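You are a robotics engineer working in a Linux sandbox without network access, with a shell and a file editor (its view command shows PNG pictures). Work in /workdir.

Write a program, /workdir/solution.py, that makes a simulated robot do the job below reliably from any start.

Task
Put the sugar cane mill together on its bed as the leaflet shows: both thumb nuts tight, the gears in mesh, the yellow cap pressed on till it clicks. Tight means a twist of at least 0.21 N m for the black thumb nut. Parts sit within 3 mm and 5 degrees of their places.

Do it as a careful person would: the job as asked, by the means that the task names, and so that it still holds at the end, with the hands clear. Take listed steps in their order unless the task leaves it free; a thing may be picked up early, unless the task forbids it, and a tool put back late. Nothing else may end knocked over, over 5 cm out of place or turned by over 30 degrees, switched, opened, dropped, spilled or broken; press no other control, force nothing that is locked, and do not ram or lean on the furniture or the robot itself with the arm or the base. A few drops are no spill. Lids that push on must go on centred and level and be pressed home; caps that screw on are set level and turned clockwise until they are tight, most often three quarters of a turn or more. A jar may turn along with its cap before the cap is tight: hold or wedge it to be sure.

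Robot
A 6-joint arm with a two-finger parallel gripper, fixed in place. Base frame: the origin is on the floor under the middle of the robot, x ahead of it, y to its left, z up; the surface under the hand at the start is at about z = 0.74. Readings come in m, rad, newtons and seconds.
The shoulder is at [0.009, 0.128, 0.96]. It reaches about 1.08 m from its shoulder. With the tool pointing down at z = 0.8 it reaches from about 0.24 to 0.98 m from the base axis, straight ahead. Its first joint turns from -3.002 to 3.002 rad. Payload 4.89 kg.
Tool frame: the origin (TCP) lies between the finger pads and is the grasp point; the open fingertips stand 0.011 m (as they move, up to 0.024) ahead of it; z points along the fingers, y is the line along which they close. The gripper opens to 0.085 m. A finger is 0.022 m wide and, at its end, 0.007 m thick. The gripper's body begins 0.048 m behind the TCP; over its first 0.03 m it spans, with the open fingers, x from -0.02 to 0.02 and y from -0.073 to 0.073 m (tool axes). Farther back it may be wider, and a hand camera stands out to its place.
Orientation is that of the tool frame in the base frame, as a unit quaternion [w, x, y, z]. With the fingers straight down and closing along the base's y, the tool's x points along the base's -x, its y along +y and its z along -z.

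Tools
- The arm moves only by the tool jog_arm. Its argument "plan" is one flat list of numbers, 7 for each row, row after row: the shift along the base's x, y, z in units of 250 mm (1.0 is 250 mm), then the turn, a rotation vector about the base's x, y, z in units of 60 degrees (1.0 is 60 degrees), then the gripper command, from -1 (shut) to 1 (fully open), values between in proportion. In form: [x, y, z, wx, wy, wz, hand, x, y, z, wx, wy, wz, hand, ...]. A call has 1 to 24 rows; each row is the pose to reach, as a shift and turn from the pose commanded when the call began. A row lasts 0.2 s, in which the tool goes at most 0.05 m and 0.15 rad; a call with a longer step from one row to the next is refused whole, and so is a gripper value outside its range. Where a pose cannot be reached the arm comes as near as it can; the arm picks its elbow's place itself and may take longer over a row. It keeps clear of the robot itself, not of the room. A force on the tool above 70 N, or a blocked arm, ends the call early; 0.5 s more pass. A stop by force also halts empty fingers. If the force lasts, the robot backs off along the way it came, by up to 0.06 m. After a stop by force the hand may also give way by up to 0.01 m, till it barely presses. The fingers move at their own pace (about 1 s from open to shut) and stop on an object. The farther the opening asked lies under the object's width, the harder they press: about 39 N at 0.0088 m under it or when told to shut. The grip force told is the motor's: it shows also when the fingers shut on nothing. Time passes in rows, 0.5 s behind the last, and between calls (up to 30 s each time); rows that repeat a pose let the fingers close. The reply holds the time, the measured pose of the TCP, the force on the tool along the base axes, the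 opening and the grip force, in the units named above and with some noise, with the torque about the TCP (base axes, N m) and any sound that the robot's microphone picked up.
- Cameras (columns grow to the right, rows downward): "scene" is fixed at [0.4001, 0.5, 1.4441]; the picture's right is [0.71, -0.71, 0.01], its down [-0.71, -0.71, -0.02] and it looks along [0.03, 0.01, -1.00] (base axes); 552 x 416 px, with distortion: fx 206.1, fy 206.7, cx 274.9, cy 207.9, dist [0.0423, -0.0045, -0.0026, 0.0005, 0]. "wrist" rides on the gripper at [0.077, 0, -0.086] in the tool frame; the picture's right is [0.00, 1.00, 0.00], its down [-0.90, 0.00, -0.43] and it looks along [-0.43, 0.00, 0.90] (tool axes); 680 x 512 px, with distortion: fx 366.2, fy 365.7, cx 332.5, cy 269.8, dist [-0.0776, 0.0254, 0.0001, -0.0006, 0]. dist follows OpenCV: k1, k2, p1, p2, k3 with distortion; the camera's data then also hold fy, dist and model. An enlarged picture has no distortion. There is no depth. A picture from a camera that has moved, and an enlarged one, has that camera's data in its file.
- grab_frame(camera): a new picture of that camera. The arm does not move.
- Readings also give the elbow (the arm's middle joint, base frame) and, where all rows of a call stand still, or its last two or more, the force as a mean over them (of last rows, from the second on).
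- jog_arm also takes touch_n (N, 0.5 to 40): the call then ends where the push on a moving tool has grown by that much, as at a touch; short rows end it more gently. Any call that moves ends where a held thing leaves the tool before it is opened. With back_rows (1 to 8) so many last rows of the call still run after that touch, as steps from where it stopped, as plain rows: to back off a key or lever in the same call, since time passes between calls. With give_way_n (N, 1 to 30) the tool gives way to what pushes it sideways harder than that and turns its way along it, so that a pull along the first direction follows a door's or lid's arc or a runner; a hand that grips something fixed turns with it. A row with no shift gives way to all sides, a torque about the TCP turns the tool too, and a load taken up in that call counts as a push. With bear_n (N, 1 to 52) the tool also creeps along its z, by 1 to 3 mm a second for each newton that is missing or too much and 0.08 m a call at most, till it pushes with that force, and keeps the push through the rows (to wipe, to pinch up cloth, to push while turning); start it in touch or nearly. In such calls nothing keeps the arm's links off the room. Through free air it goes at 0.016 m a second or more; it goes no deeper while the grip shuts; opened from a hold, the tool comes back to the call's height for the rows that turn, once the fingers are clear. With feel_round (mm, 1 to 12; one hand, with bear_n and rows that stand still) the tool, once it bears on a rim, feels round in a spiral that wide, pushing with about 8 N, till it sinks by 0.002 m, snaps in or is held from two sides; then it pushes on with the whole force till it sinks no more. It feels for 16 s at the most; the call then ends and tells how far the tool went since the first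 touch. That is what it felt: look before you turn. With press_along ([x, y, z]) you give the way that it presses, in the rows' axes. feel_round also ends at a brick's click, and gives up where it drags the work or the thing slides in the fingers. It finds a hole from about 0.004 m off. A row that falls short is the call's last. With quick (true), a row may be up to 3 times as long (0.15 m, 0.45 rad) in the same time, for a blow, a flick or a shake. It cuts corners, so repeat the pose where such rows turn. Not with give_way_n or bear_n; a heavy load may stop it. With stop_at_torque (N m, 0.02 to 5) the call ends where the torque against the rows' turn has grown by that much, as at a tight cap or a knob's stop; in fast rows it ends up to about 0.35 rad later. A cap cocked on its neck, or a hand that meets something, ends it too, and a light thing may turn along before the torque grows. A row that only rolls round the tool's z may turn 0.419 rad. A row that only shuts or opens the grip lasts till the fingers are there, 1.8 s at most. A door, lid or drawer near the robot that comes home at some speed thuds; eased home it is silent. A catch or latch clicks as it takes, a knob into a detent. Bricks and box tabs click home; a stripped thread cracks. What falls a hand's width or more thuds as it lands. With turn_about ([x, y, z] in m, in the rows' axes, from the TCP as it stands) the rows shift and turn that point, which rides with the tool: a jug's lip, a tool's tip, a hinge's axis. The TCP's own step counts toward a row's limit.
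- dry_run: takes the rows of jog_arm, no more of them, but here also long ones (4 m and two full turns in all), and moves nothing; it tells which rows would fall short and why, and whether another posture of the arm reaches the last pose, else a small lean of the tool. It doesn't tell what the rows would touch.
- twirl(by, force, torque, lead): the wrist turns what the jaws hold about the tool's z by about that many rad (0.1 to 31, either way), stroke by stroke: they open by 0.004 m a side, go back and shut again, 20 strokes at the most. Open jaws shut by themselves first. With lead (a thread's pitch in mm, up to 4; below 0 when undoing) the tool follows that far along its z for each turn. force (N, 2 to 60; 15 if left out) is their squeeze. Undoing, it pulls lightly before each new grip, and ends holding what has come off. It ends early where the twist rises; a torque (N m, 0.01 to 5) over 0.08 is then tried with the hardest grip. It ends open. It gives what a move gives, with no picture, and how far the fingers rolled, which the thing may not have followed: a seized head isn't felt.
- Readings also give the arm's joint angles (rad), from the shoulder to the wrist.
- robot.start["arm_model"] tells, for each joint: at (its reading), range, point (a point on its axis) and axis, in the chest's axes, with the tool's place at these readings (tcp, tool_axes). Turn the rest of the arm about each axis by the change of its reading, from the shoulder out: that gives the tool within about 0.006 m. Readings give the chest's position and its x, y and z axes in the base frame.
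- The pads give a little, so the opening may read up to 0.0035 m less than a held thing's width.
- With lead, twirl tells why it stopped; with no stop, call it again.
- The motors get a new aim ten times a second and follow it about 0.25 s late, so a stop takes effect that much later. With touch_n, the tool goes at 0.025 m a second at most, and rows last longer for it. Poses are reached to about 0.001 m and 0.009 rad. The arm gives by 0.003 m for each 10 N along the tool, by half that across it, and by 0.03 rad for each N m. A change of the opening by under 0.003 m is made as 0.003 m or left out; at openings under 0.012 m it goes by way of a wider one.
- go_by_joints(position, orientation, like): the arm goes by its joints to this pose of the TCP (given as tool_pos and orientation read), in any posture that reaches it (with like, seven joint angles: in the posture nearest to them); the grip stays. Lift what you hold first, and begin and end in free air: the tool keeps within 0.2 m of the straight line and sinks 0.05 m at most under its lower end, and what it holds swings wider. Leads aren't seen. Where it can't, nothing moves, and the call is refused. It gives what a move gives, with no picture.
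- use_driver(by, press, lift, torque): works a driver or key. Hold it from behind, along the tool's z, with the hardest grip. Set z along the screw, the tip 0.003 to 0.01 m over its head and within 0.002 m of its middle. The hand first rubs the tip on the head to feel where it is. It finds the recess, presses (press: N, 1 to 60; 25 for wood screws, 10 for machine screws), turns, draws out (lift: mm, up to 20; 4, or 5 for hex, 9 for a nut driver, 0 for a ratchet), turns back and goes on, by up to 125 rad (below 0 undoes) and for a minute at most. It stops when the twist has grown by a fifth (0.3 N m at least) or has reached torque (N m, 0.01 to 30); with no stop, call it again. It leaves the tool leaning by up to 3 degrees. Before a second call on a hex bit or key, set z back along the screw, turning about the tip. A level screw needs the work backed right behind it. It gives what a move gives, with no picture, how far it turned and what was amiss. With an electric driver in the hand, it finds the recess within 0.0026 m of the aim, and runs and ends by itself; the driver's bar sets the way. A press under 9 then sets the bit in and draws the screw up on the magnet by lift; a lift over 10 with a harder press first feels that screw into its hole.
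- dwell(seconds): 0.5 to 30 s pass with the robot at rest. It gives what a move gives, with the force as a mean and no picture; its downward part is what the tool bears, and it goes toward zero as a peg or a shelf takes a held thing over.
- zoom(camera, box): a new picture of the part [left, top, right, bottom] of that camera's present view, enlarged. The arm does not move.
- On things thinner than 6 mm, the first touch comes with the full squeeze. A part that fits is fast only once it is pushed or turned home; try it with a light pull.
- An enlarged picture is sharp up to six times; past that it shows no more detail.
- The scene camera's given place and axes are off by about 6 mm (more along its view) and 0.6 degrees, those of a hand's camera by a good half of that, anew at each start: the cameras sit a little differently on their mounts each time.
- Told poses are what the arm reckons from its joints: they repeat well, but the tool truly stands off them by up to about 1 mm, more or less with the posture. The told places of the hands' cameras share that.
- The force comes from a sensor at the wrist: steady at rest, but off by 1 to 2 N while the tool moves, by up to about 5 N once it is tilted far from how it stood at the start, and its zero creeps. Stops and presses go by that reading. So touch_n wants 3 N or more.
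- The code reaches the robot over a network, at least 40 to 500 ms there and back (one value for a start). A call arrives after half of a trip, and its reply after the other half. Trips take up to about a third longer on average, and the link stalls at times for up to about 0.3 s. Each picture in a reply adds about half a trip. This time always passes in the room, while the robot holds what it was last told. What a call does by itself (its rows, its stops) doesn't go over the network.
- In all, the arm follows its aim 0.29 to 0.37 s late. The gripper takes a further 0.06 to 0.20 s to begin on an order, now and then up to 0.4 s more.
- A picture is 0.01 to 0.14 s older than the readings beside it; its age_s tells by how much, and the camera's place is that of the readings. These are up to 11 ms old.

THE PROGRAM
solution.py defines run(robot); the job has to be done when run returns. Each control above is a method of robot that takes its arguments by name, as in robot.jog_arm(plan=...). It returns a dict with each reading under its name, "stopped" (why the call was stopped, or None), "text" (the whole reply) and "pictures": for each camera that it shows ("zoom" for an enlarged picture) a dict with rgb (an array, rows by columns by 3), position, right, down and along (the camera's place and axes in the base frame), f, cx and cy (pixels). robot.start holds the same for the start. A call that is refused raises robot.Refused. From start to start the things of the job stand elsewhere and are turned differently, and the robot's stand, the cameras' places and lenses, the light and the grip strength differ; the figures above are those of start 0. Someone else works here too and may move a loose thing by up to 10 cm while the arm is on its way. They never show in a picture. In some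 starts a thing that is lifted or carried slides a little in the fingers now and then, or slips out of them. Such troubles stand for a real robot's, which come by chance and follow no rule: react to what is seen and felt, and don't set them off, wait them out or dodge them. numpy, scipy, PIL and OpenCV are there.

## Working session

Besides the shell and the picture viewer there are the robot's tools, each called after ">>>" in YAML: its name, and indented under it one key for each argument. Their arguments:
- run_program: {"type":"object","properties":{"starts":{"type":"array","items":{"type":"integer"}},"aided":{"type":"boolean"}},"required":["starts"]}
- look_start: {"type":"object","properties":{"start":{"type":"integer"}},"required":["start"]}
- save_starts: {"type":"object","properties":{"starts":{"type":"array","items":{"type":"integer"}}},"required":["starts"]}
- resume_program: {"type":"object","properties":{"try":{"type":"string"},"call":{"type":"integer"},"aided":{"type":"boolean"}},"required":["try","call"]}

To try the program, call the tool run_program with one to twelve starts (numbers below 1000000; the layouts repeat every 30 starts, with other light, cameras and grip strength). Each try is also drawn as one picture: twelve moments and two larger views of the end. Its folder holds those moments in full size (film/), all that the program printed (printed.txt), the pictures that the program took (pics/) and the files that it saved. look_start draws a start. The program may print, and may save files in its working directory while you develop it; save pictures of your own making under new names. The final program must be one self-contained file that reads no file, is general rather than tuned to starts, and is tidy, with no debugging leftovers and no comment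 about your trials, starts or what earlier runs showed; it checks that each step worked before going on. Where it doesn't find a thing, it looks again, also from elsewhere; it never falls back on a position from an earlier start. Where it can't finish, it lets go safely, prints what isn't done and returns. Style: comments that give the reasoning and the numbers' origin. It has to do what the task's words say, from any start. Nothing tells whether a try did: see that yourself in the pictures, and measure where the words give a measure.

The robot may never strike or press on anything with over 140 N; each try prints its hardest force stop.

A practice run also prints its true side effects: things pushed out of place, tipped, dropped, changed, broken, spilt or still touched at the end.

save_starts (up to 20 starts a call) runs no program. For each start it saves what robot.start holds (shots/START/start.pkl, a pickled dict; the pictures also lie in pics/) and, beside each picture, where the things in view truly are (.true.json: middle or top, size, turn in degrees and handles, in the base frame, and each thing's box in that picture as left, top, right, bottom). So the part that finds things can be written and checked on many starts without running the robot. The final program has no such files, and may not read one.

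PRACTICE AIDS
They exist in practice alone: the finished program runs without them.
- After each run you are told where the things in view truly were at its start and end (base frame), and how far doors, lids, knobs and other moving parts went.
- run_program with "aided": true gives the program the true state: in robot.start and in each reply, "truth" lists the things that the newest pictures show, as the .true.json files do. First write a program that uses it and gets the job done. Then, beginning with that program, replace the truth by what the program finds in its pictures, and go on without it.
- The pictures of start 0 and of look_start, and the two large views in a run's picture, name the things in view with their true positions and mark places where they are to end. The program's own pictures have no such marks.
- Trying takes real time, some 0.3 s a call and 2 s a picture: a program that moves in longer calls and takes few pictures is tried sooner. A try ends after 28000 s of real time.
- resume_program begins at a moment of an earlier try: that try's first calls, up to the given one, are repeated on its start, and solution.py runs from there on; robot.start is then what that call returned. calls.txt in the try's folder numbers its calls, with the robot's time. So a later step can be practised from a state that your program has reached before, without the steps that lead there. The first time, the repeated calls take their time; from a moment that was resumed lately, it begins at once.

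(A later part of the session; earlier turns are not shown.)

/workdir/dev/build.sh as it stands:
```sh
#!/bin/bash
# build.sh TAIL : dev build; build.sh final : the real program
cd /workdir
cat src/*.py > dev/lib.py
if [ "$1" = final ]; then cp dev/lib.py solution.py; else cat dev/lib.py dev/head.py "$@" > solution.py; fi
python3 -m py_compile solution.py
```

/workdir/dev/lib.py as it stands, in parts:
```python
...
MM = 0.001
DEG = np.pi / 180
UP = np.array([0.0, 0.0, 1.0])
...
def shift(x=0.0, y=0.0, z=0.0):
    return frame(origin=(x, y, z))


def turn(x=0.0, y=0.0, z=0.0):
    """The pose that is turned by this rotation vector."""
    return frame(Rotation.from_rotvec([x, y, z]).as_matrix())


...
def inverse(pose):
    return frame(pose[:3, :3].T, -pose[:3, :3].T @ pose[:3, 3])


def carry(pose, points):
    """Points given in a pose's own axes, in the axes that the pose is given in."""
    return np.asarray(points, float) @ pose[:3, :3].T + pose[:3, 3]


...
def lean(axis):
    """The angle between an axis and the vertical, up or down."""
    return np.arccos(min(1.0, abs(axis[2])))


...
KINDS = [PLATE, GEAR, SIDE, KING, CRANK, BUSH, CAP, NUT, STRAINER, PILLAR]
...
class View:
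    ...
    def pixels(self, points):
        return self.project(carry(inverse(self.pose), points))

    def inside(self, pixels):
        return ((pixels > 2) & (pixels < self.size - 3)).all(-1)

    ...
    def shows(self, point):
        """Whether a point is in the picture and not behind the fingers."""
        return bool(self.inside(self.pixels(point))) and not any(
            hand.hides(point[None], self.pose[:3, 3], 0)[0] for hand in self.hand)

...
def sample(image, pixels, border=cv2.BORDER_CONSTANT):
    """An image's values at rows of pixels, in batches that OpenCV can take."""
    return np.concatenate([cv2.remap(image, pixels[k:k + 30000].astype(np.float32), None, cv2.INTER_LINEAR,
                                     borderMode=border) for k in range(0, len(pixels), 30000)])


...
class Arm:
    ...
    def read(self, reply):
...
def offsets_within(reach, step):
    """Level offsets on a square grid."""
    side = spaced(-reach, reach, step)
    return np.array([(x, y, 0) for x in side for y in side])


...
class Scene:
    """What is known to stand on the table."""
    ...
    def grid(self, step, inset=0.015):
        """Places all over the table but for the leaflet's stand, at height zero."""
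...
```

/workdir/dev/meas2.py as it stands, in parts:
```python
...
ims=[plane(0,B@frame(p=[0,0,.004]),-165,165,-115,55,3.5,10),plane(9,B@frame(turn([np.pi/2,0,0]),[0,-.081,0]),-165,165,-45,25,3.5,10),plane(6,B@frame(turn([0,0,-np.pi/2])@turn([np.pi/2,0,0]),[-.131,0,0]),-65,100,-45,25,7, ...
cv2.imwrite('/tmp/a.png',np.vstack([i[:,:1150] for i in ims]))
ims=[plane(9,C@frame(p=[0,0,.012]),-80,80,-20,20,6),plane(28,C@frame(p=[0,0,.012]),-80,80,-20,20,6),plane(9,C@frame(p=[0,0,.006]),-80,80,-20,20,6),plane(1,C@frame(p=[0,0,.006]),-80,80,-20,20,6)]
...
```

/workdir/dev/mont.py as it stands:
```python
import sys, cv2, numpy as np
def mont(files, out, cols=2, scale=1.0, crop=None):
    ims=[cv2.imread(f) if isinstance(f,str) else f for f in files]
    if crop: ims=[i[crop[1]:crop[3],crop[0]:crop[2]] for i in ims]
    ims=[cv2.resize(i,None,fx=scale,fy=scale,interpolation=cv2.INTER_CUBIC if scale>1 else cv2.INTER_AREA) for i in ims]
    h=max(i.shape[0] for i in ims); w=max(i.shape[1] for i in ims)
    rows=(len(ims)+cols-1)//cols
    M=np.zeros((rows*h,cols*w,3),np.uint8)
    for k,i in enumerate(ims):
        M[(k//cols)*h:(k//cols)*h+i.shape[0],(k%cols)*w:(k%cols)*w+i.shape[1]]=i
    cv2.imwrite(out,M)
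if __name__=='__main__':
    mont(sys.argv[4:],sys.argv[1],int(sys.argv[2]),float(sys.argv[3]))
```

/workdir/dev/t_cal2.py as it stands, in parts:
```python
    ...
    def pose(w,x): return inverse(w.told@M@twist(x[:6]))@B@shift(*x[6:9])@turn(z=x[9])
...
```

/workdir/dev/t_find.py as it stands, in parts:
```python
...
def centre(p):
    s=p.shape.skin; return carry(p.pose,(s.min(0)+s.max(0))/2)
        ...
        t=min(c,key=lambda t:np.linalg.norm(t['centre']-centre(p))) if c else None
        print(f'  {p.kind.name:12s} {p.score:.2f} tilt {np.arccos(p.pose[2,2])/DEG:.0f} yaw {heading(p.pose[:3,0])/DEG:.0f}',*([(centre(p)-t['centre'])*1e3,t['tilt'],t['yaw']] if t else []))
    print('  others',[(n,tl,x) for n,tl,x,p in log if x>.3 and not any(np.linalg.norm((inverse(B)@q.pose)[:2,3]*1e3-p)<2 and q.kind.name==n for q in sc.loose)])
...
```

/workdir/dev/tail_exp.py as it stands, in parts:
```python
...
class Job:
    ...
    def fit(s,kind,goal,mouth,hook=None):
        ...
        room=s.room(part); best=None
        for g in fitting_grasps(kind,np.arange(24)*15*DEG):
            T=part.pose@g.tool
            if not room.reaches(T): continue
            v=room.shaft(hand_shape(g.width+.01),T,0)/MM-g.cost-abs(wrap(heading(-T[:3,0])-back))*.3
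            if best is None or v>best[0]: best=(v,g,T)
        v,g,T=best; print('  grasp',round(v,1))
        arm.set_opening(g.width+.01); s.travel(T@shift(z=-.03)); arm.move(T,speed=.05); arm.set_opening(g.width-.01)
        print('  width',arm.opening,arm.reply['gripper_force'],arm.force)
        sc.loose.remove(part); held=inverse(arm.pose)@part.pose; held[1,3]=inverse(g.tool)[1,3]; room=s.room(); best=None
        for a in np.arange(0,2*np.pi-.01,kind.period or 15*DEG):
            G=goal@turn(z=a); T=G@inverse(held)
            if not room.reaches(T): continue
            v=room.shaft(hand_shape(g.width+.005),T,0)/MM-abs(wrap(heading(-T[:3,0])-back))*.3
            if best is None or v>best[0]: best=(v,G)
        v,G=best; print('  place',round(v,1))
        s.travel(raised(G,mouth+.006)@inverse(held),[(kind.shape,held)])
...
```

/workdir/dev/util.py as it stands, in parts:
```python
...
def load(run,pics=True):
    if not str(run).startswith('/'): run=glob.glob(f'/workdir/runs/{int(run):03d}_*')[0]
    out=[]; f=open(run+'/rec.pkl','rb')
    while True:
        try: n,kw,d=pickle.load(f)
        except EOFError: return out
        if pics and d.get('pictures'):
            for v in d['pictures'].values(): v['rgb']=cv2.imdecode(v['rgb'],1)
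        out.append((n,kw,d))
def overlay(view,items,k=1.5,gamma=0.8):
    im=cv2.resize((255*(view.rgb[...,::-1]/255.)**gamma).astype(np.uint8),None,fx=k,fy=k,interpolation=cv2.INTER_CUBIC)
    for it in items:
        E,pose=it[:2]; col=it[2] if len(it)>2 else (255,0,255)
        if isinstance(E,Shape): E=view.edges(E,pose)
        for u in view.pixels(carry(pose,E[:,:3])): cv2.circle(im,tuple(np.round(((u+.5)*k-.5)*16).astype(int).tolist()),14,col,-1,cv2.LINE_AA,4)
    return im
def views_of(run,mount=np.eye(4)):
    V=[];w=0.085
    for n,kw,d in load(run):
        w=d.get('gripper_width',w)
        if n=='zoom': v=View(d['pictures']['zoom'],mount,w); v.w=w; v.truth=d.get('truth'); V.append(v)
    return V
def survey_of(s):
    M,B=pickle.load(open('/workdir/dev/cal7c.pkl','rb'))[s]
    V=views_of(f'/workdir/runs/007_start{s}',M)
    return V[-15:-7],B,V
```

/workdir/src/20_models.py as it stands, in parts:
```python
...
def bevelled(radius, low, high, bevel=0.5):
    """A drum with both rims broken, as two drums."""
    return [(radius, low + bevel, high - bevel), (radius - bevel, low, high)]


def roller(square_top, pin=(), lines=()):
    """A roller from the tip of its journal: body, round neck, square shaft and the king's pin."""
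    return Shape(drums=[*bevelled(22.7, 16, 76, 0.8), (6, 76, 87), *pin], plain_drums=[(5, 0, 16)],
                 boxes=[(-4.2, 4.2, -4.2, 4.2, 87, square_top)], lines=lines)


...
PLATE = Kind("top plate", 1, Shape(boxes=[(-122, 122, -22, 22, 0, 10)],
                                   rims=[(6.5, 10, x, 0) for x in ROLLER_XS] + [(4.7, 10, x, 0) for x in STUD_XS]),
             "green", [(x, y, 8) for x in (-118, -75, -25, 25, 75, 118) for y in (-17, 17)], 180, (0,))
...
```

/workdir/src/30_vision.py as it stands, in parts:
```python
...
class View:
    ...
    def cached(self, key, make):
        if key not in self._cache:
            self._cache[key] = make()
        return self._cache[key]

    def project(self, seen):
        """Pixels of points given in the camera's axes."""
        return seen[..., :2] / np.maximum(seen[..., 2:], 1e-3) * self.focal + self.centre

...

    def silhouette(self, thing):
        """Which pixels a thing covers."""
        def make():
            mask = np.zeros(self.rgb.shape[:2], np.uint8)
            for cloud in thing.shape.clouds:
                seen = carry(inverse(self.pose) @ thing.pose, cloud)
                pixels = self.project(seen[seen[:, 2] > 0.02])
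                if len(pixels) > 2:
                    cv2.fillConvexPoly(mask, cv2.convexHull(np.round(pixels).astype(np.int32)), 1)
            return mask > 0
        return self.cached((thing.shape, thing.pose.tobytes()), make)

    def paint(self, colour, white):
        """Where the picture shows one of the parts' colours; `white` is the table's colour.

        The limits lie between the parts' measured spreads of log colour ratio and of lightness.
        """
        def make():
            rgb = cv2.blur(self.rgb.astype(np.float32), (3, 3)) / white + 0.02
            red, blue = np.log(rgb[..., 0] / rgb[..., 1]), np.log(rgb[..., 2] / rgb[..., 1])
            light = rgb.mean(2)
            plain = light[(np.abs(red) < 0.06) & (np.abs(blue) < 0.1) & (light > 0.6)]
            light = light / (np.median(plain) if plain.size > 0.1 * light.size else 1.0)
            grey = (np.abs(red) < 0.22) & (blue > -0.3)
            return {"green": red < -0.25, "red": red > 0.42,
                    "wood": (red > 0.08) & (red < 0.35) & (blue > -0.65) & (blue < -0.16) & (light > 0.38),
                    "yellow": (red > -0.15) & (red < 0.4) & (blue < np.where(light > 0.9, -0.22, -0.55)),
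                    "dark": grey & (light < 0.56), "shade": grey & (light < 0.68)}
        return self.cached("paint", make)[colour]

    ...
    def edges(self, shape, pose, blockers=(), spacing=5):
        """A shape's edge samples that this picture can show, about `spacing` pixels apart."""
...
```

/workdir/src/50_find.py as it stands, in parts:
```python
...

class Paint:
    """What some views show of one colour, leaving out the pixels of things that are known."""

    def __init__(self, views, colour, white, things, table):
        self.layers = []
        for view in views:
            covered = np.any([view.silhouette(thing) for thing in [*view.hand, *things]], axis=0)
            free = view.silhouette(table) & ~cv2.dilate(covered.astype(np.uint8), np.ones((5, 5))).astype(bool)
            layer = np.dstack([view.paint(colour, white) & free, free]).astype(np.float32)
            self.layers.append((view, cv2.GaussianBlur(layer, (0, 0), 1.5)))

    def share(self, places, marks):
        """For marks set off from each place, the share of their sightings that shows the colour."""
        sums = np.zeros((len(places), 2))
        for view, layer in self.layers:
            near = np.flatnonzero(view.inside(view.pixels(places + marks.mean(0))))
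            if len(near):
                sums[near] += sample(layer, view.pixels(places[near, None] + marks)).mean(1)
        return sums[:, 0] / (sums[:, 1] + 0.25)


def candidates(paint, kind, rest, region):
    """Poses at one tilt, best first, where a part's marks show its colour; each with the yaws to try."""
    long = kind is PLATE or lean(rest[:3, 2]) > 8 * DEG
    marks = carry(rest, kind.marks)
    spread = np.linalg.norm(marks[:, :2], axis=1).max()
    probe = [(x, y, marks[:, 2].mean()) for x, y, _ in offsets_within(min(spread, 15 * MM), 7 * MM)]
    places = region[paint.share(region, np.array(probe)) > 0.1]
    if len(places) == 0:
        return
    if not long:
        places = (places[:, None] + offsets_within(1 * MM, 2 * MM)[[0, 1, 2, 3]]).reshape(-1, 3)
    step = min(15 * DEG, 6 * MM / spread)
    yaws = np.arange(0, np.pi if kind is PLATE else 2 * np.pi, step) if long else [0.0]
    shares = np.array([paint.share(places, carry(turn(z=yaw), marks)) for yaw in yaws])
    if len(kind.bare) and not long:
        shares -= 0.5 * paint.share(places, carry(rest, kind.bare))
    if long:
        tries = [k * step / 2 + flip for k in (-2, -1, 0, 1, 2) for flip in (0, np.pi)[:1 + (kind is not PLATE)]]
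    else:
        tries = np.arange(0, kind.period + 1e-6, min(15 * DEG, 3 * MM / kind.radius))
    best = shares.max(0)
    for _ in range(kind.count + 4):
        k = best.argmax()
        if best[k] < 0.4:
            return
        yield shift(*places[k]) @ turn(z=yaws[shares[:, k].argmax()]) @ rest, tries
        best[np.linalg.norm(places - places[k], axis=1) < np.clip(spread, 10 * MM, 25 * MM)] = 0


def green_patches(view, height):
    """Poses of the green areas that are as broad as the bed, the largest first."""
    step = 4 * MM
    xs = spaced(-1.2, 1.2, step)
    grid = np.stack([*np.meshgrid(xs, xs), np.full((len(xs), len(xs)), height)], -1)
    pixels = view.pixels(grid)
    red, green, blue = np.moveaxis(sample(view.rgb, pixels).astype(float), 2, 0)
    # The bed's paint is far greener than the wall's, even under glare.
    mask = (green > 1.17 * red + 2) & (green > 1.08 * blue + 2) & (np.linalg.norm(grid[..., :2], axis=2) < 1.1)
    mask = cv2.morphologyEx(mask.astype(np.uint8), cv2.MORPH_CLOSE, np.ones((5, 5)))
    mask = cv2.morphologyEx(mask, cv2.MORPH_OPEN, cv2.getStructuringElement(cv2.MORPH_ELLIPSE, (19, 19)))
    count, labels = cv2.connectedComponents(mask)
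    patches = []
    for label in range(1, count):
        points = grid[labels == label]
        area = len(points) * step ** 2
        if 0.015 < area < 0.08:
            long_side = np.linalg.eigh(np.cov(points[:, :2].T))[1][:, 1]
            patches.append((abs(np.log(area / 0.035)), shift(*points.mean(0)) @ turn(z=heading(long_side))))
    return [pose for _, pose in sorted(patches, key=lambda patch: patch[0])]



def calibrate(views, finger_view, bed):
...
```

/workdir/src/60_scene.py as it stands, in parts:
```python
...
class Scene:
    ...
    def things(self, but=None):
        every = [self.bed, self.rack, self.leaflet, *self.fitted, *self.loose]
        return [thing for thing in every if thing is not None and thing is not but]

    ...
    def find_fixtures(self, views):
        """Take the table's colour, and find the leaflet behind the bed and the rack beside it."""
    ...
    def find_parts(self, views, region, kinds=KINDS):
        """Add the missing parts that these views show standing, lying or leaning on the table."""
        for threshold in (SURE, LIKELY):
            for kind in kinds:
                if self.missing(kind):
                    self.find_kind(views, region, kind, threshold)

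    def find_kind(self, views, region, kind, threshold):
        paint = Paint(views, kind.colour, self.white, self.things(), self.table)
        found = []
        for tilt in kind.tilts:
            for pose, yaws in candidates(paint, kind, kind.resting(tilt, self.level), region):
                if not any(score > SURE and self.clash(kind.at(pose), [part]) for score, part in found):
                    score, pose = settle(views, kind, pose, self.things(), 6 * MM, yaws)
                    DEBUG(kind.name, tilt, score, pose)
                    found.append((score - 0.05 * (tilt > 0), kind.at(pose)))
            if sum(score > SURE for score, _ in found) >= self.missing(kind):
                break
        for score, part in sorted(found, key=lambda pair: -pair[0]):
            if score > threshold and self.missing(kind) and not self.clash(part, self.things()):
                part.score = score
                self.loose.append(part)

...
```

```bash
cd /workdir
python3 - <<'E'
s=open('dev/util.py').read()
s=s[:s.index('def survey_of')]+'''def survey_of(s):
    import os
    if os.path.exists(f'/workdir/runs/012_start{s}'):
        M,B,n=pickle.load(open(f'/workdir/runs/012_start{s}/cal.pkl','rb')); V=views_of(f'/workdir/runs/012_start{s}',M)
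        return V[-n:],B,V
    M,B=pickle.load(open('/workdir/dev/cal7c.pkl','rb'))[s]
    V=views_of(f'/workdir/runs/007_start{s}',M)
    return V[-15:-7],B,V
'''
open('dev/util.py','w').write(s)
s=open('dev/t_find.py').read()
s=s.replace("""        print(f'  {p.kind.name:12s} {p.score:.2f} tilt""","""        if not t or np.linalg.norm(centre(p)-t['centre'])>.004 or p.score<.5 or p.pose[2,2]<.9: print(f'  {p.kind.name:12s} {p.score:.2f} tilt""")
open('dev/t_find.py','w').write(s)
E
export OMP_NUM_THREADS=1 OPENBLAS_NUM_THREADS=1; (python3 dev/t_find.py 0 1 3 4 5 6 7 8 9 > /tmp/f1.txt 2>&1 &) ; python3 dev/t_find.py 10 11 12 13 14 15 16 17 19 > /tmp/f2.txt 2>&1; sleep 20; cut -c1-250 /tmp/f1.txt /tmp/f2.txt
```

```text
== start 0 [209. 206. 186.] 6.8 47.0 missing []
  cap          0.77 tilt 0 yaw 0
  side roller  0.59 tilt 47 yaw -52 [-2.32  1.49 -0.92] 46 35.0
  others [('crank', 0, np.float64(0.42)), ('crank', 0, np.float64(0.33)), ('crank', 0, np.float64(0.43)), ('crank', 0, np.float64(0.35)), ('bush', 0, np.float64(0.53)), ('thumb nut', 0, np.float64(0.56)), ('strainer', 0, np.float64(0.69))]
== start 1 [184. 162. 146.] 7.5 17.4 missing []
  side roller  0.64 tilt 89 yaw -34 [-2.98 -1.37 -0.98] 90 137.0
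  cap          0.79 tilt 0 yaw -0
  gear         0.50 tilt 0 yaw 62 [-1.48 -0.32 -0.63] 0 -118.0
  others [('bush', 0, np.float64(0.49)), ('thumb nut', 0, np.float64(0.63)), ('strainer', 0, np.float64(0.44))]
== start 3 [161. 155. 140.] 4.9 11.1 missing []
  cap          0.79 tilt 0 yaw 0
  pillar       0.58 tilt 105 yaw 145 [401.81 172.65 -15.94] 0 122.0
  others [('bush', 0, np.float64(0.51)), ('thumb nut', 0, np.float64(0.57)), ('strainer', 0, np.float64(0.48)), ('strainer', 0, np.float64(0.56)), ('pillar', 0, np.float64(0.57)), ('pillar', 90, np.float64(0.34)), ('pillar', 90, np.float64(0.41)), ('
== start 4 [190. 187. 182.] 4.8 23.0 missing ['king roller']
  cap          0.74 tilt 0 yaw 0
  gear         0.46 tilt 0 yaw 23 [ 0.61 -1.05  0.66] 0 113.0
  others [('king roller', 90, np.float64(0.47)), ('king roller', 75, np.float64(0.44)), ('king roller', 60, np.float64(0.32)), ('bush', 0, np.float64(0.41)), ('bush', 0, np.float64(0.42)), ('king roller', 90, np.float64(0.47)), ('king roller', 75, np
== start 5 [159. 157. 150.] 5.6 11.5 missing []
  king roller  0.67 tilt 91 yaw 90 [-0.67 -0.91 -0.85] 90 -93.0
  cap          0.78 tilt 0 yaw -0
  gear         0.47 tilt 0 yaw 17 [-1.23 -0.41 -0.59] 0 -163.0
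  gear         0.43 tilt 0 yaw 82 [-1.08 -0.64 -0.54] 0 -98.0
  others [('bush', 0, np.float64(0.46)), ('strainer', 0, np.float64(0.65)), ('strainer', 0, np.float64(0.44)), ('pillar', 90, np.float64(0.36)), ('pillar', 90, np.float64(0.36))]
== start 6 [194. 184. 166.] 4.5 10.2 missing []
  cap          0.81 tilt 0 yaw 0
  others [('bush', 0, np.float64(0.55)), ('thumb nut', 0, np.float64(0.67)), ('thumb nut', 0, np.float64(0.53)), ('strainer', 0, np.float64(0.46)), ('pillar', 90, np.float64(0.42)), ('pillar', 90, np.float64(0.42))]
== start 7 [171. 153. 137.] 4.8 11.7 missing []
  cap          0.79 tilt 0 yaw -0
  gear         0.49 tilt 0 yaw 85 [ 0.19 -0.2   0.05] 0 -5.0
  gear         0.45 tilt 0 yaw 77 [0.9  0.03 0.08] 0 77.0
  others [('bush', 0, np.float64(0.48)), ('thumb nut', 0, np.float64(0.51)), ('thumb nut', 0, np.float64(0.45)), ('strainer', 0, np.float64(0.51)), ('pillar', 90, np.float64(0.51)), ('pillar', 90, np.float64(0.31)), ('pillar', 90, np.float64(0.5)), (
== start 8 [205. 187. 172.] 5.1 10.6 missing []
  cap          0.78 tilt 0 yaw 0
  others [('bush', 0, np.float64(0.39)), ('strainer', 0, np.float64(0.43)), ('strainer', 0, np.float64(0.33)), ('strainer', 0, np.float64(0.36))]
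== start 9 [187. 180. 155.] 5.0 13.0 missing ['pillar']
  side roller  0.70 tilt 89 yaw -28 [-1.54  1.01 -0.89] 90 133.0
  cap          0.82 tilt 0 yaw 0
  others [('bush', 0, np.float64(0.6)), ('thumb nut', 0, np.float64(0.42)), ('thumb nut', 0, np.float64(0.5)), ('pillar', 90, np.float64(0.47)), ('pillar', 90, np.float64(0.32)), ('pillar', 90, np.float64(0.47)), ('pillar', 90, np.float64(0.47)), ('p
== start 10 [180. 168. 144.] 8.0 43.1 missing ['pillar']
  cap          0.77 tilt 0 yaw 0
  side roller  0.47 tilt 90 yaw -52 [2.95 2.15 0.6 ] 90 -52.0
  others [('bush', 0, np.float64(0.57)), ('thumb nut', 0, np.float64(0.6)), ('strainer', 0, np.float64(0.33)), ('pillar', 90, np.float64(0.49)), ('pillar', 90, np.float64(0.42)), ('pillar', 90, np.float64(0.51)), ('pillar', 90, np.float64(0.47)), ('p
== start 11 [227. 217. 202.] 7.3 16.2 missing []
  side roller  0.69 tilt 89 yaw 123 [-1.79 -1.42  0.41] 90 130.0
  cap          0.79 tilt 0 yaw -0
  gear         0.48 tilt 0 yaw 2 [-0.62 -0.43  0.07] 0 2.0
  gear         0.47 tilt 0 yaw 12 [ 0.19 -1.06  0.03] 0 -168.0
  others [('bush', 0, np.float64(0.44)), ('thumb nut', 0, np.float64(0.53)), ('thumb nut', 0, np.float64(0.45))]
== start 12 [170. 175. 167.] 5.0 12.2 missing []
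  cap          0.78 tilt 0 yaw -0
  strainer     0.65 tilt 0 yaw 0 [-4.06 -7.53  0.53] 0 158.0
  others [('bush', 0, np.float64(0.61)), ('thumb nut', 0, np.float64(0.58)), ('strainer', 0, np.float64(0.39)), ('strainer', 0, np.float64(0.47)), ('pillar', 0, np.float64(0.32)), ('pillar', 90, np.float64(0.39)), ('pillar', 90, np.float64(0.56)), ('
== start 13 [195. 189. 171.] 5.1 9.4 missing []
  cap          0.77 tilt 0 yaw -0
  others [('bush', 0, np.float64(0.48)), ('thumb nut', 0, np.float64(0.48))]
== start 14 [202. 192. 181.] 5.0 19.6 missing ['king roller']
  cap          0.80 tilt 0 yaw 0
  others [('king roller', 90, np.float64(0.45)), ('king roller', 75, np.float64(0.45)), ('bush', 0, np.float64(0.53)), ('pillar', 0, np.float64(0.37)), ('pillar', 0, np.float64(0.35)), ('king roller', 90, np.float64(0.45)), ('king roller', 75, np.flo
== start 15 [140. 137. 126.] 4.5 8.9 missing []
  cap          0.82 tilt 0 yaw -0
  others [('bush', 0, np.float64(0.54))]
== start 16 [173. 179. 173.] 4.5 27.0 missing []
  king roller  0.65 tilt 90 yaw -125 [-1.32 -1.8   0.72] 90 56.0
  cap          0.78 tilt 0 yaw -0
  gear         0.49 tilt 0 yaw 12 [-1.49 -0.68  0.52] 0 12.0
  side roller  0.54 tilt 71 yaw -63 [-2.89 -0.36  0.04] 72 -137.0
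  others [('crank', 0, np.float64(0.48)), ('crank', 0, np.float64(0.43)), ('crank', 0, np.float64(0.44)), ('crank', 0, np.float64(0.47)), ('crank', 0, np.float64(0.48)), ('bush', 0, np.float64(0.56)), ('thumb nut', 0, np.float64(0.52)), ('thumb nut',
== start 17 [164. 157. 141.] 5.1 10.8 missing []
  cap          0.79 tilt 0 yaw 0
  others [('bush', 0, np.float64(0.57)), ('thumb nut', 0, np.float64(0.6)), ('thumb nut', 0, np.float64(0.6)), ('strainer', 0, np.float64(0.62))]
== start 19 [182. 179. 156.] 5.0 11.7 missing []
  side roller  0.66 tilt 89 yaw 18 [-0.03 -1.61  0.4 ] 90 137.0
  cap          0.82 tilt 0 yaw 0
  others [('bush', 0, np.float64(0.56)), ('bush', 0, np.float64(0.56)), ('bush', 0, np.float64(0.55)), ('thumb nut', 0, np.float64(0.35)), ('thumb nut', 0, np.float64(0.38))]
```

```bash
cd /workdir; cat > dev/t_crop.py <<'E'
from util import *
# t_crop.py start:name[:idx] ... -> crops round the true place in all survey views that show it
rows=[]
for a in sys.argv[1:]:
    s,name,*i=a.split(':'); S,B,V=survey_of(int(s))
    T=list({(t['name'],tuple(np.round(t['centre'],2))):t for v in V for t in (v.truth or []) if name in t['name']}.values())
    for t in (T if not i else [T[int(i[0])]]):
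        c=np.array(t['centre']); ims=[]
        for v in S:
            u=v.pixels(c)
            if v.inside(u) and len(ims)<3:
                im=cv2.getRectSubPix(v.rgb[...,::-1].copy(),(150,150),tuple(map(float,u))); cv2.putText(im,a,(2,12),0,.4,(255,0,255),1); ims.append(im)
        rows+=ims+[np.zeros((150,150,3),np.uint8)]*(3-len(ims))
mont(rows,'/tmp/a.png',6,1.6)
E
python3 dev/t_crop.py 4:king 14:king 3:pillar 9:pillar 10:pillar 12:strainer 10:side
```

```text
(no output)
```

View /tmp/a.png

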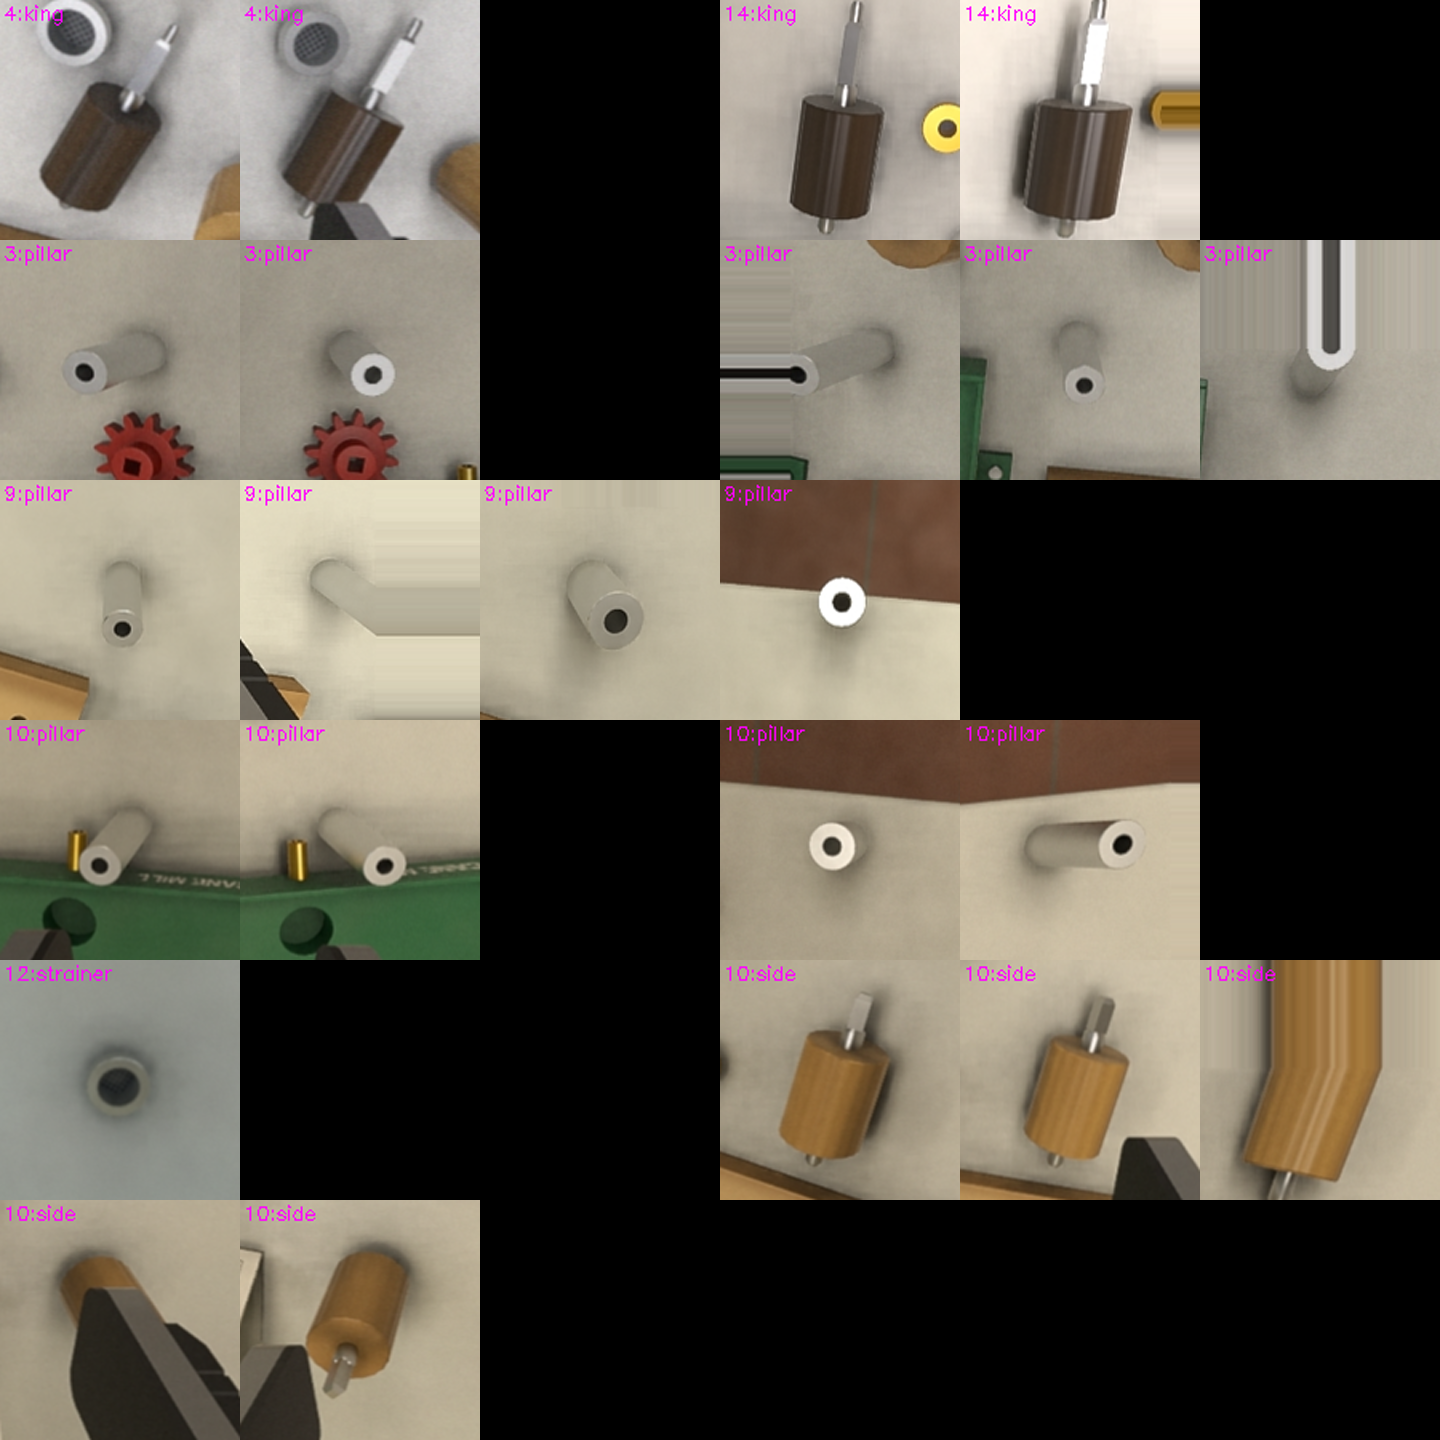

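```bash
cd /workdir; cat > /tmp/c.py <<'E'
import sys; sys.path.insert(0,'/workdir/dev')
from util import *
for s in (0,1,3,4,5,6,8,9,10,11,12,13,14,15,16,17,19):
    S,B,V=survey_of(s); sc=Scene(B)
    places=(sc.grid(0.01)+sc.level*UP)[:,None]
    colours=np.vstack([sample(v.rgb,v.pixels(places))[v.inside(v.pixels(places))] for v in S]); white=np.median(colours[colours.sum(1)>np.percentile(colours.sum(1),40)],axis=0)
    T={t['name']:t for v in V for t in (v.truth or [])}
    out=[]
    for nm in ('dark king roller',):
        t=T[nm]; c=np.array(t['centre']); 
        if t['tilt']<5: c=c-[0,0,.02]
        else: continue_=0
        vals=[]
        for v in S:
            if v.shows(c):
                rgb=cv2.blur(v.rgb.astype(np.float32),(3,3))/white+0.02
                red,blue=np.log(rgb[...,0]/rgb[...,1]),np.log(rgb[...,2]/rgb[...,1]); light=rgb.mean(2)
                plain=light[(abs(red)<.06)&(abs(blue)<.1)&(light>.6)]; light=light/np.median(plain)
                u=v.pixels(c+offsets_within(.014,.002)); u=u[v.inside(u)].astype(int)
                vals.append(np.c_[red[u[:,1],u[:,0]],blue[u[:,1],u[:,0]],light[u[:,1],u[:,0]]])
        vals=np.vstack(vals); vals=vals[vals[:,2]<.65]
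        print(s,t['tilt'],*[np.percentile(vals[:,k],[5,50,95]) for k in range(3)])
E
python3 /tmp/c.py
```

```text
0 0 [0.09 0.16 0.2 ] [-0.24 -0.19 -0.09] [0.23 0.3  0.37]
1 0 [0.05 0.1  0.2 ] [-0.19 -0.07 -0.01] [0.29 0.35 0.43]
3 0 [0.   0.12 0.17] [-0.49 -0.14 -0.04] [0.12 0.27 0.45]
4 90 [0.01 0.11 0.22] [-0.23 -0.06  0.02] [0.25 0.33 0.55]
5 90 [0.11 0.17 0.21] [-0.27 -0.19 -0.1 ] [0.23 0.3  0.35]
6 0 [0.05 0.1  0.13] [-0.12 -0.08 -0.04] [0.27 0.34 0.42]
8 0 [0.05 0.09 0.18] [-0.14 -0.05  0.02] [0.28 0.38 0.45]
9 0 [0.09 0.13 0.21] [-0.23 -0.14 -0.08] [0.25 0.28 0.33]
10 0 [0.07 0.14 0.19] [-0.3  -0.19 -0.1 ] [0.18 0.26 0.4 ]
11 0 [0.06 0.14 0.19] [-0.16 -0.11 -0.04] [0.25 0.31 0.4 ]
12 0 [0.06 0.14 0.19] [-0.25 -0.15 -0.06] [0.22 0.27 0.38]
13 0 [0.1  0.16 0.2 ] [-0.28 -0.18 -0.09] [0.21 0.27 0.36]
14 90 [0.01 0.1  0.21] [-0.24 -0.07  0.02] [0.24 0.34 0.61]
15 0 [0.03 0.1  0.16] [-0.17 -0.1  -0.05] [0.22 0.32 0.42]
16 90 [0.1  0.13 0.18] [-0.22 -0.16 -0.12] [0.29 0.31 0.33]
17 0 [0.03 0.09 0.15] [-0.14 -0.07 -0.01] [0.26 0.33 0.44]
19 0 [0.05 0.1  0.15] [-0.13 -0.08 -0.02] [0.26 0.34 0.44]
```

```bash
cd /workdir; python3 - <<'E'
import re
def sub(path,a,b):
    s=open(path).read(); assert s.count(a)==1,(path,a,s.count(a)); open(path,'w').write(s.replace(a,b))
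def cut(path,a,b,new):
    s=open(path).read(); i=s.index(a); j=s.index(b,i) if b else len(s); open(path,'w').write(s[:i]+new+s[j:])
open('dev/ed.py','w').write('''def sub(path,a,b):
    s=open(path).read(); assert s.count(a)==1,(path,a,s.count(a)); open(path,'w').write(s.replace(a,b))
def cut(path,a,b,new):
    s=open(path).read(); i=s.index(a); j=s.index(b,i) if b else len(s); open(path,'w').write(s[:i]+new+s[j:])
''')
cut('src/30_vision.py','    def silhouette(','    def paint(','''    def outlines(self, thing):
        """The top height and the outline in pixels of each of a thing's solids."""
        def make():
            found = []
            for cloud in thing.shape.clouds:
                points = carry(thing.pose, cloud)
                seen = carry(inverse(self.pose), points)
                pixels = self.project(seen[seen[:, 2] > 0.02])
                if len(pixels) > 2:
                    found.append((points[:, 2].max(), cv2.convexHull(np.round(pixels).astype(np.int32))))
            return found
        return self.cached((thing.shape, thing.pose.tobytes()), make)

    def heights(self, things):
        """For each pixel, how high the tallest known solid in it stands: what is lower may be hidden."""
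        heights = np.zeros(self.rgb.shape[:2], np.float32)
        solids = [solid for thing in [*self.hand, *things] for solid in self.outlines(thing)]
        for top, corners in sorted(solids, key=lambda solid: solid[0]):
            cv2.fillConvexPoly(heights, corners, float(top))
        return cv2.dilate(heights, np.ones((5, 5)))

''')
cut('src/50_find.py','class Paint:','def candidates(','''class Paint:
    """What some views show of one colour, leaving out the pixels that known things account for."""

    def __init__(self, views, colour, white, things):
        # Heights are kept as depths under 2 m, so that the zeros beyond a picture's edge hide everything.
        self.layers = [(view, np.dstack([cv2.GaussianBlur(view.paint(colour, white).astype(np.float32), (0, 0), 1.5),
                                         2 - view.heights(things)])) for view in views]

    def share(self, places, marks):
        """For marks set off from each place, the share of their sightings that shows the colour."""
        sums = np.zeros((len(places), 2))
        for view, layer in self.layers:
            near = np.flatnonzero(view.inside(view.pixels(places + marks.mean(0))))
            if len(near):
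                points = places[near, None] + marks
                seen = sample(layer, view.pixels(points))
                free = points[..., 2] > 2 - seen[..., 1]
                sums[near] += np.c_[(seen[..., 0] * free).mean(1), free.mean(1)]
        return sums[:, 0] / (sums[:, 1] + 0.25)


''')
sub('src/60_scene.py','self.things(), self.table)','self.things())')
E
cat > dev/t_kind.py <<'E'
from t_find import *
s=int(sys.argv[1]); kind=[k for k in KINDS if k.name.startswith(sys.argv[2])][0]
S,B,V=survey_of(s); sc=Scene(B); sc.find_fixtures(S); sc.find_parts(S,sc.grid(.004),KINDS[:KINDS.index(kind)])
log=[]; lib.DEBUG=lambda n,tl,x,p:log.append((x,tl,p))
sc.find_kind(S,sc.grid(.004),kind,.4); ims=[]
for x,tl,p in log[:12]:
    print(round(x,2),round(tl/DEG),carry(p,kind.core)*1e3,p[:3,2]); c=carry(p,kind.core)
    for v in [v for v in S if v.shows(c)][:2]:
        im=overlay(v,[(v.edges(kind.shape,p,sc.things(),3) if 0 else v.edges(kind.shape,p,(),3),p)],2); im=cv2.getRectSubPix(im,(330,330),tuple(map(float,v.pixels(c)*2))); cv2.putText(im,f'{x:.2f} {tl/DEG:.0f}',(2,14),0,.5,(255,0,0),1); ims.append(im)
mont(ims[:12],'/tmp/a.png',4,1)
E
dev/build.sh final; python3 dev/t_kind.py 14 king
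```

```text
0.25 0 [356.   511.32 786.62] [-0.  0.  1.]
0.25 0 [356.36 511.11 786.64] [-0.  0.  1.]
0.25 0 [356.47 511.61 786.61] [-0.  0.  1.]
0.02 0 [1009.86   94.78  786.56] [-0. -0.  1.]
0.03 0 [1013.57  132.03  786.55] [-0. -0.  1.]
0.45 90 [358.7  512.73 762.72] [0.75 0.66 0.02]
0.2 90 [947.33 665.41 765.6 ] [ 0.89  0.44 -0.05]
0.0 90 [975.64 677.95 764.18] [0.92 0.39 0.  ]
0.21 90 [933.22 645.39 765.99] [ 0.93  0.35 -0.09]
0.17 90 [825.57 -76.68 765.61] [ 0.73  0.69 -0.  ]
0.45 75 [358.64 512.69 763.15] [0.75 0.66 0.02]
0.17 75 [941.62 656.7  774.77] [-0.78 -0.56  0.28]
```

View /tmp/a.png

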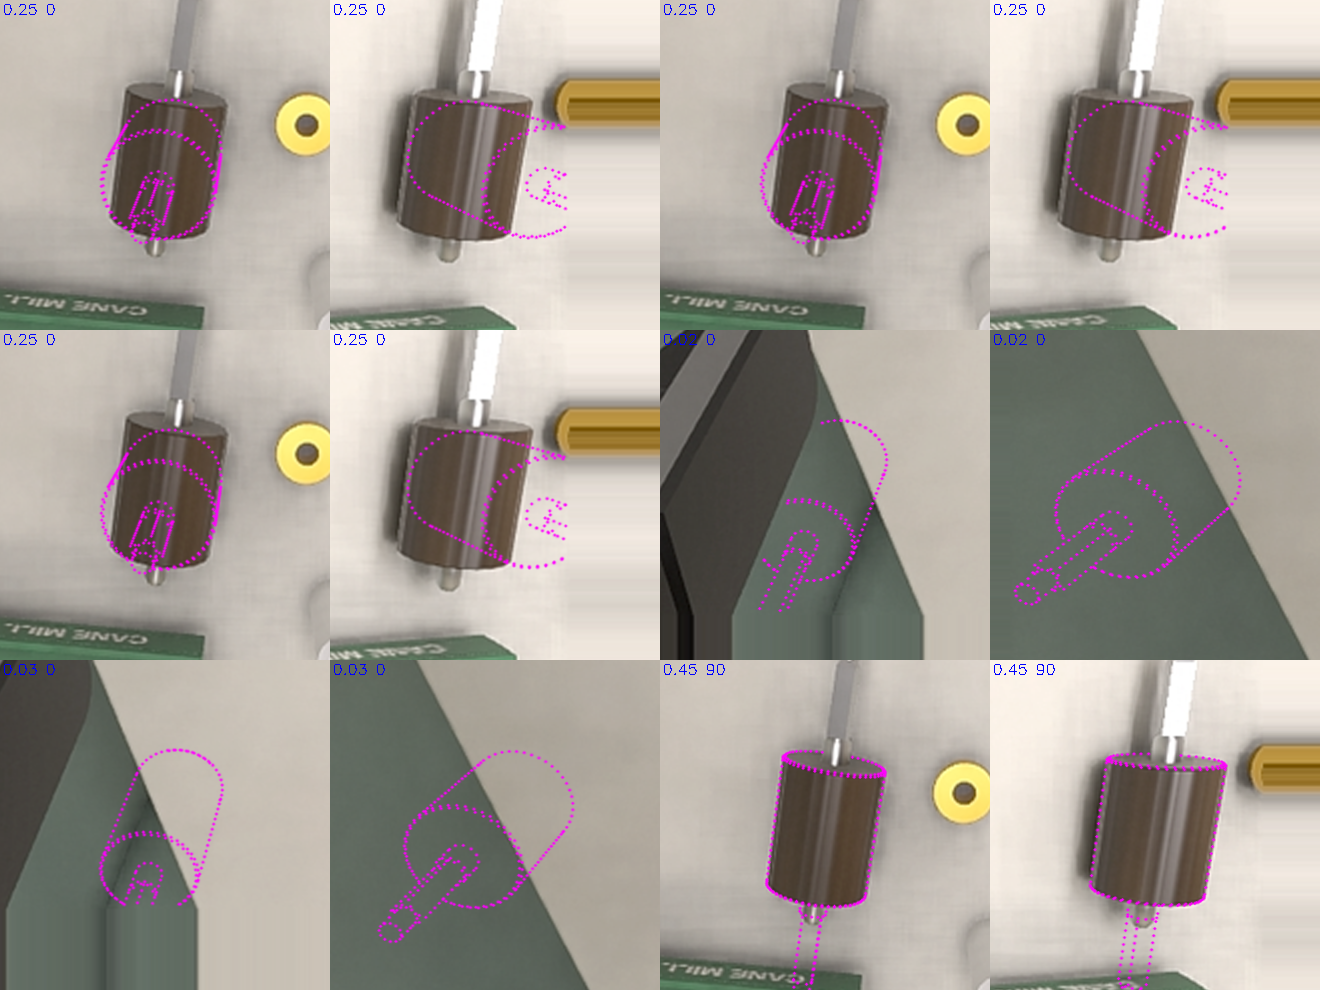

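```bash
cd /workdir; python3 - <<'E'
import sys; sys.path.insert(0,'dev')
from ed import *
cut('src/50_find.py','def candidates(','def green_patches(','''def candidates(paint, kind, rest, region):
    """Places, best first, where a part at one tilt shows its colour: poses to start from and turns to try."""
    long = kind is PLATE or lean(rest[:3, 2]) > 8 * DEG
    marks = carry(rest, kind.marks)
    spread = np.linalg.norm(marks[:, :2], axis=1).max()
    probe = [(x, y, marks[:, 2].mean()) for x, y, _ in offsets_within(min(spread, 15 * MM), 7 * MM)]
    places = region[paint.share(region, np.array(probe)) > 0.1]
    if len(places) == 0:
        return
    if long:
        step = min(15 * DEG, 6 * MM / spread)
        yaws, tries = np.arange(0, np.pi if kind is PLATE else 2 * np.pi, step), np.arange(-3, 4) * step / 3
    else:
        places = (places[:, None] + offsets_within(1 * MM, 2 * MM)).reshape(-1, 3)
        yaws, tries = [0.0], np.arange(0, kind.period + 1e-6, min(15 * DEG, 3 * MM / kind.radius))
    shares = np.array([paint.share(places, carry(turn(z=yaw), marks)) for yaw in yaws])
    if len(kind.bare) and not long:
        shares -= 0.5 * paint.share(places, carry(rest, kind.bare))
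    # Colour hardly tells one end of a lying part from the other.
    flips = (0, np.pi) if long and kind is not PLATE else (0,)
    best = shares.max(0)
    for _ in range(kind.count + 4):
        k = best.argmax()
        if best[k] < 0.4:
            return
        yield [shift(*places[k]) @ turn(z=yaws[shares[:, k].argmax()] + flip) @ rest for flip in flips], tries
        best[np.linalg.norm(places - places[k], axis=1) < np.clip(spread, 10 * MM, 25 * MM)] = 0


''')
sub('src/50_find.py','    return [pose for _, pose in sorted(patches, key=lambda patch: patch[0])]\n\n\n','    return [pose for _, pose in sorted(patches, key=lambda patch: patch[0])]\n\n')
sub('src/20_models.py','''drums=[*bevelled(22.7, 16, 76, 0.8), (6, 76, 87), *pin], plain_drums=[(5, 0, 16)],''','''drums=[(5, 2, 16), *bevelled(22.7, 16, 76, 0.8), (6, 76, 87), *pin], plain_drums=[(3.5, 0, 2)],''')
E
cat > /tmp/c.py <<'E'
import sys; sys.path.insert(0,'/workdir/dev')
from util import *
M=pickle.load(open('/workdir/dev/state_0.pkl','rb'))[0]
R=load(10); w=.085; ims=[]
for i,(n,kw,d) in enumerate(R):
    w=d.get('gripper_width',w)
    if n=='zoom' and R[i-1][2].get('gripper_force',0)>5:
        im=d['pictures']['zoom']['rgb'][...,::-1].copy(); cv2.putText(im,f'{i} {w}',(5,25),0,1,(255,0,255),2); ims.append(im)
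mont([ims[k] for k in (1,4,5,7,10,12,15,16,9)],'/tmp/a.png',3,.75)
E
python3 /tmp/c.py
```

```text
(no output)
```

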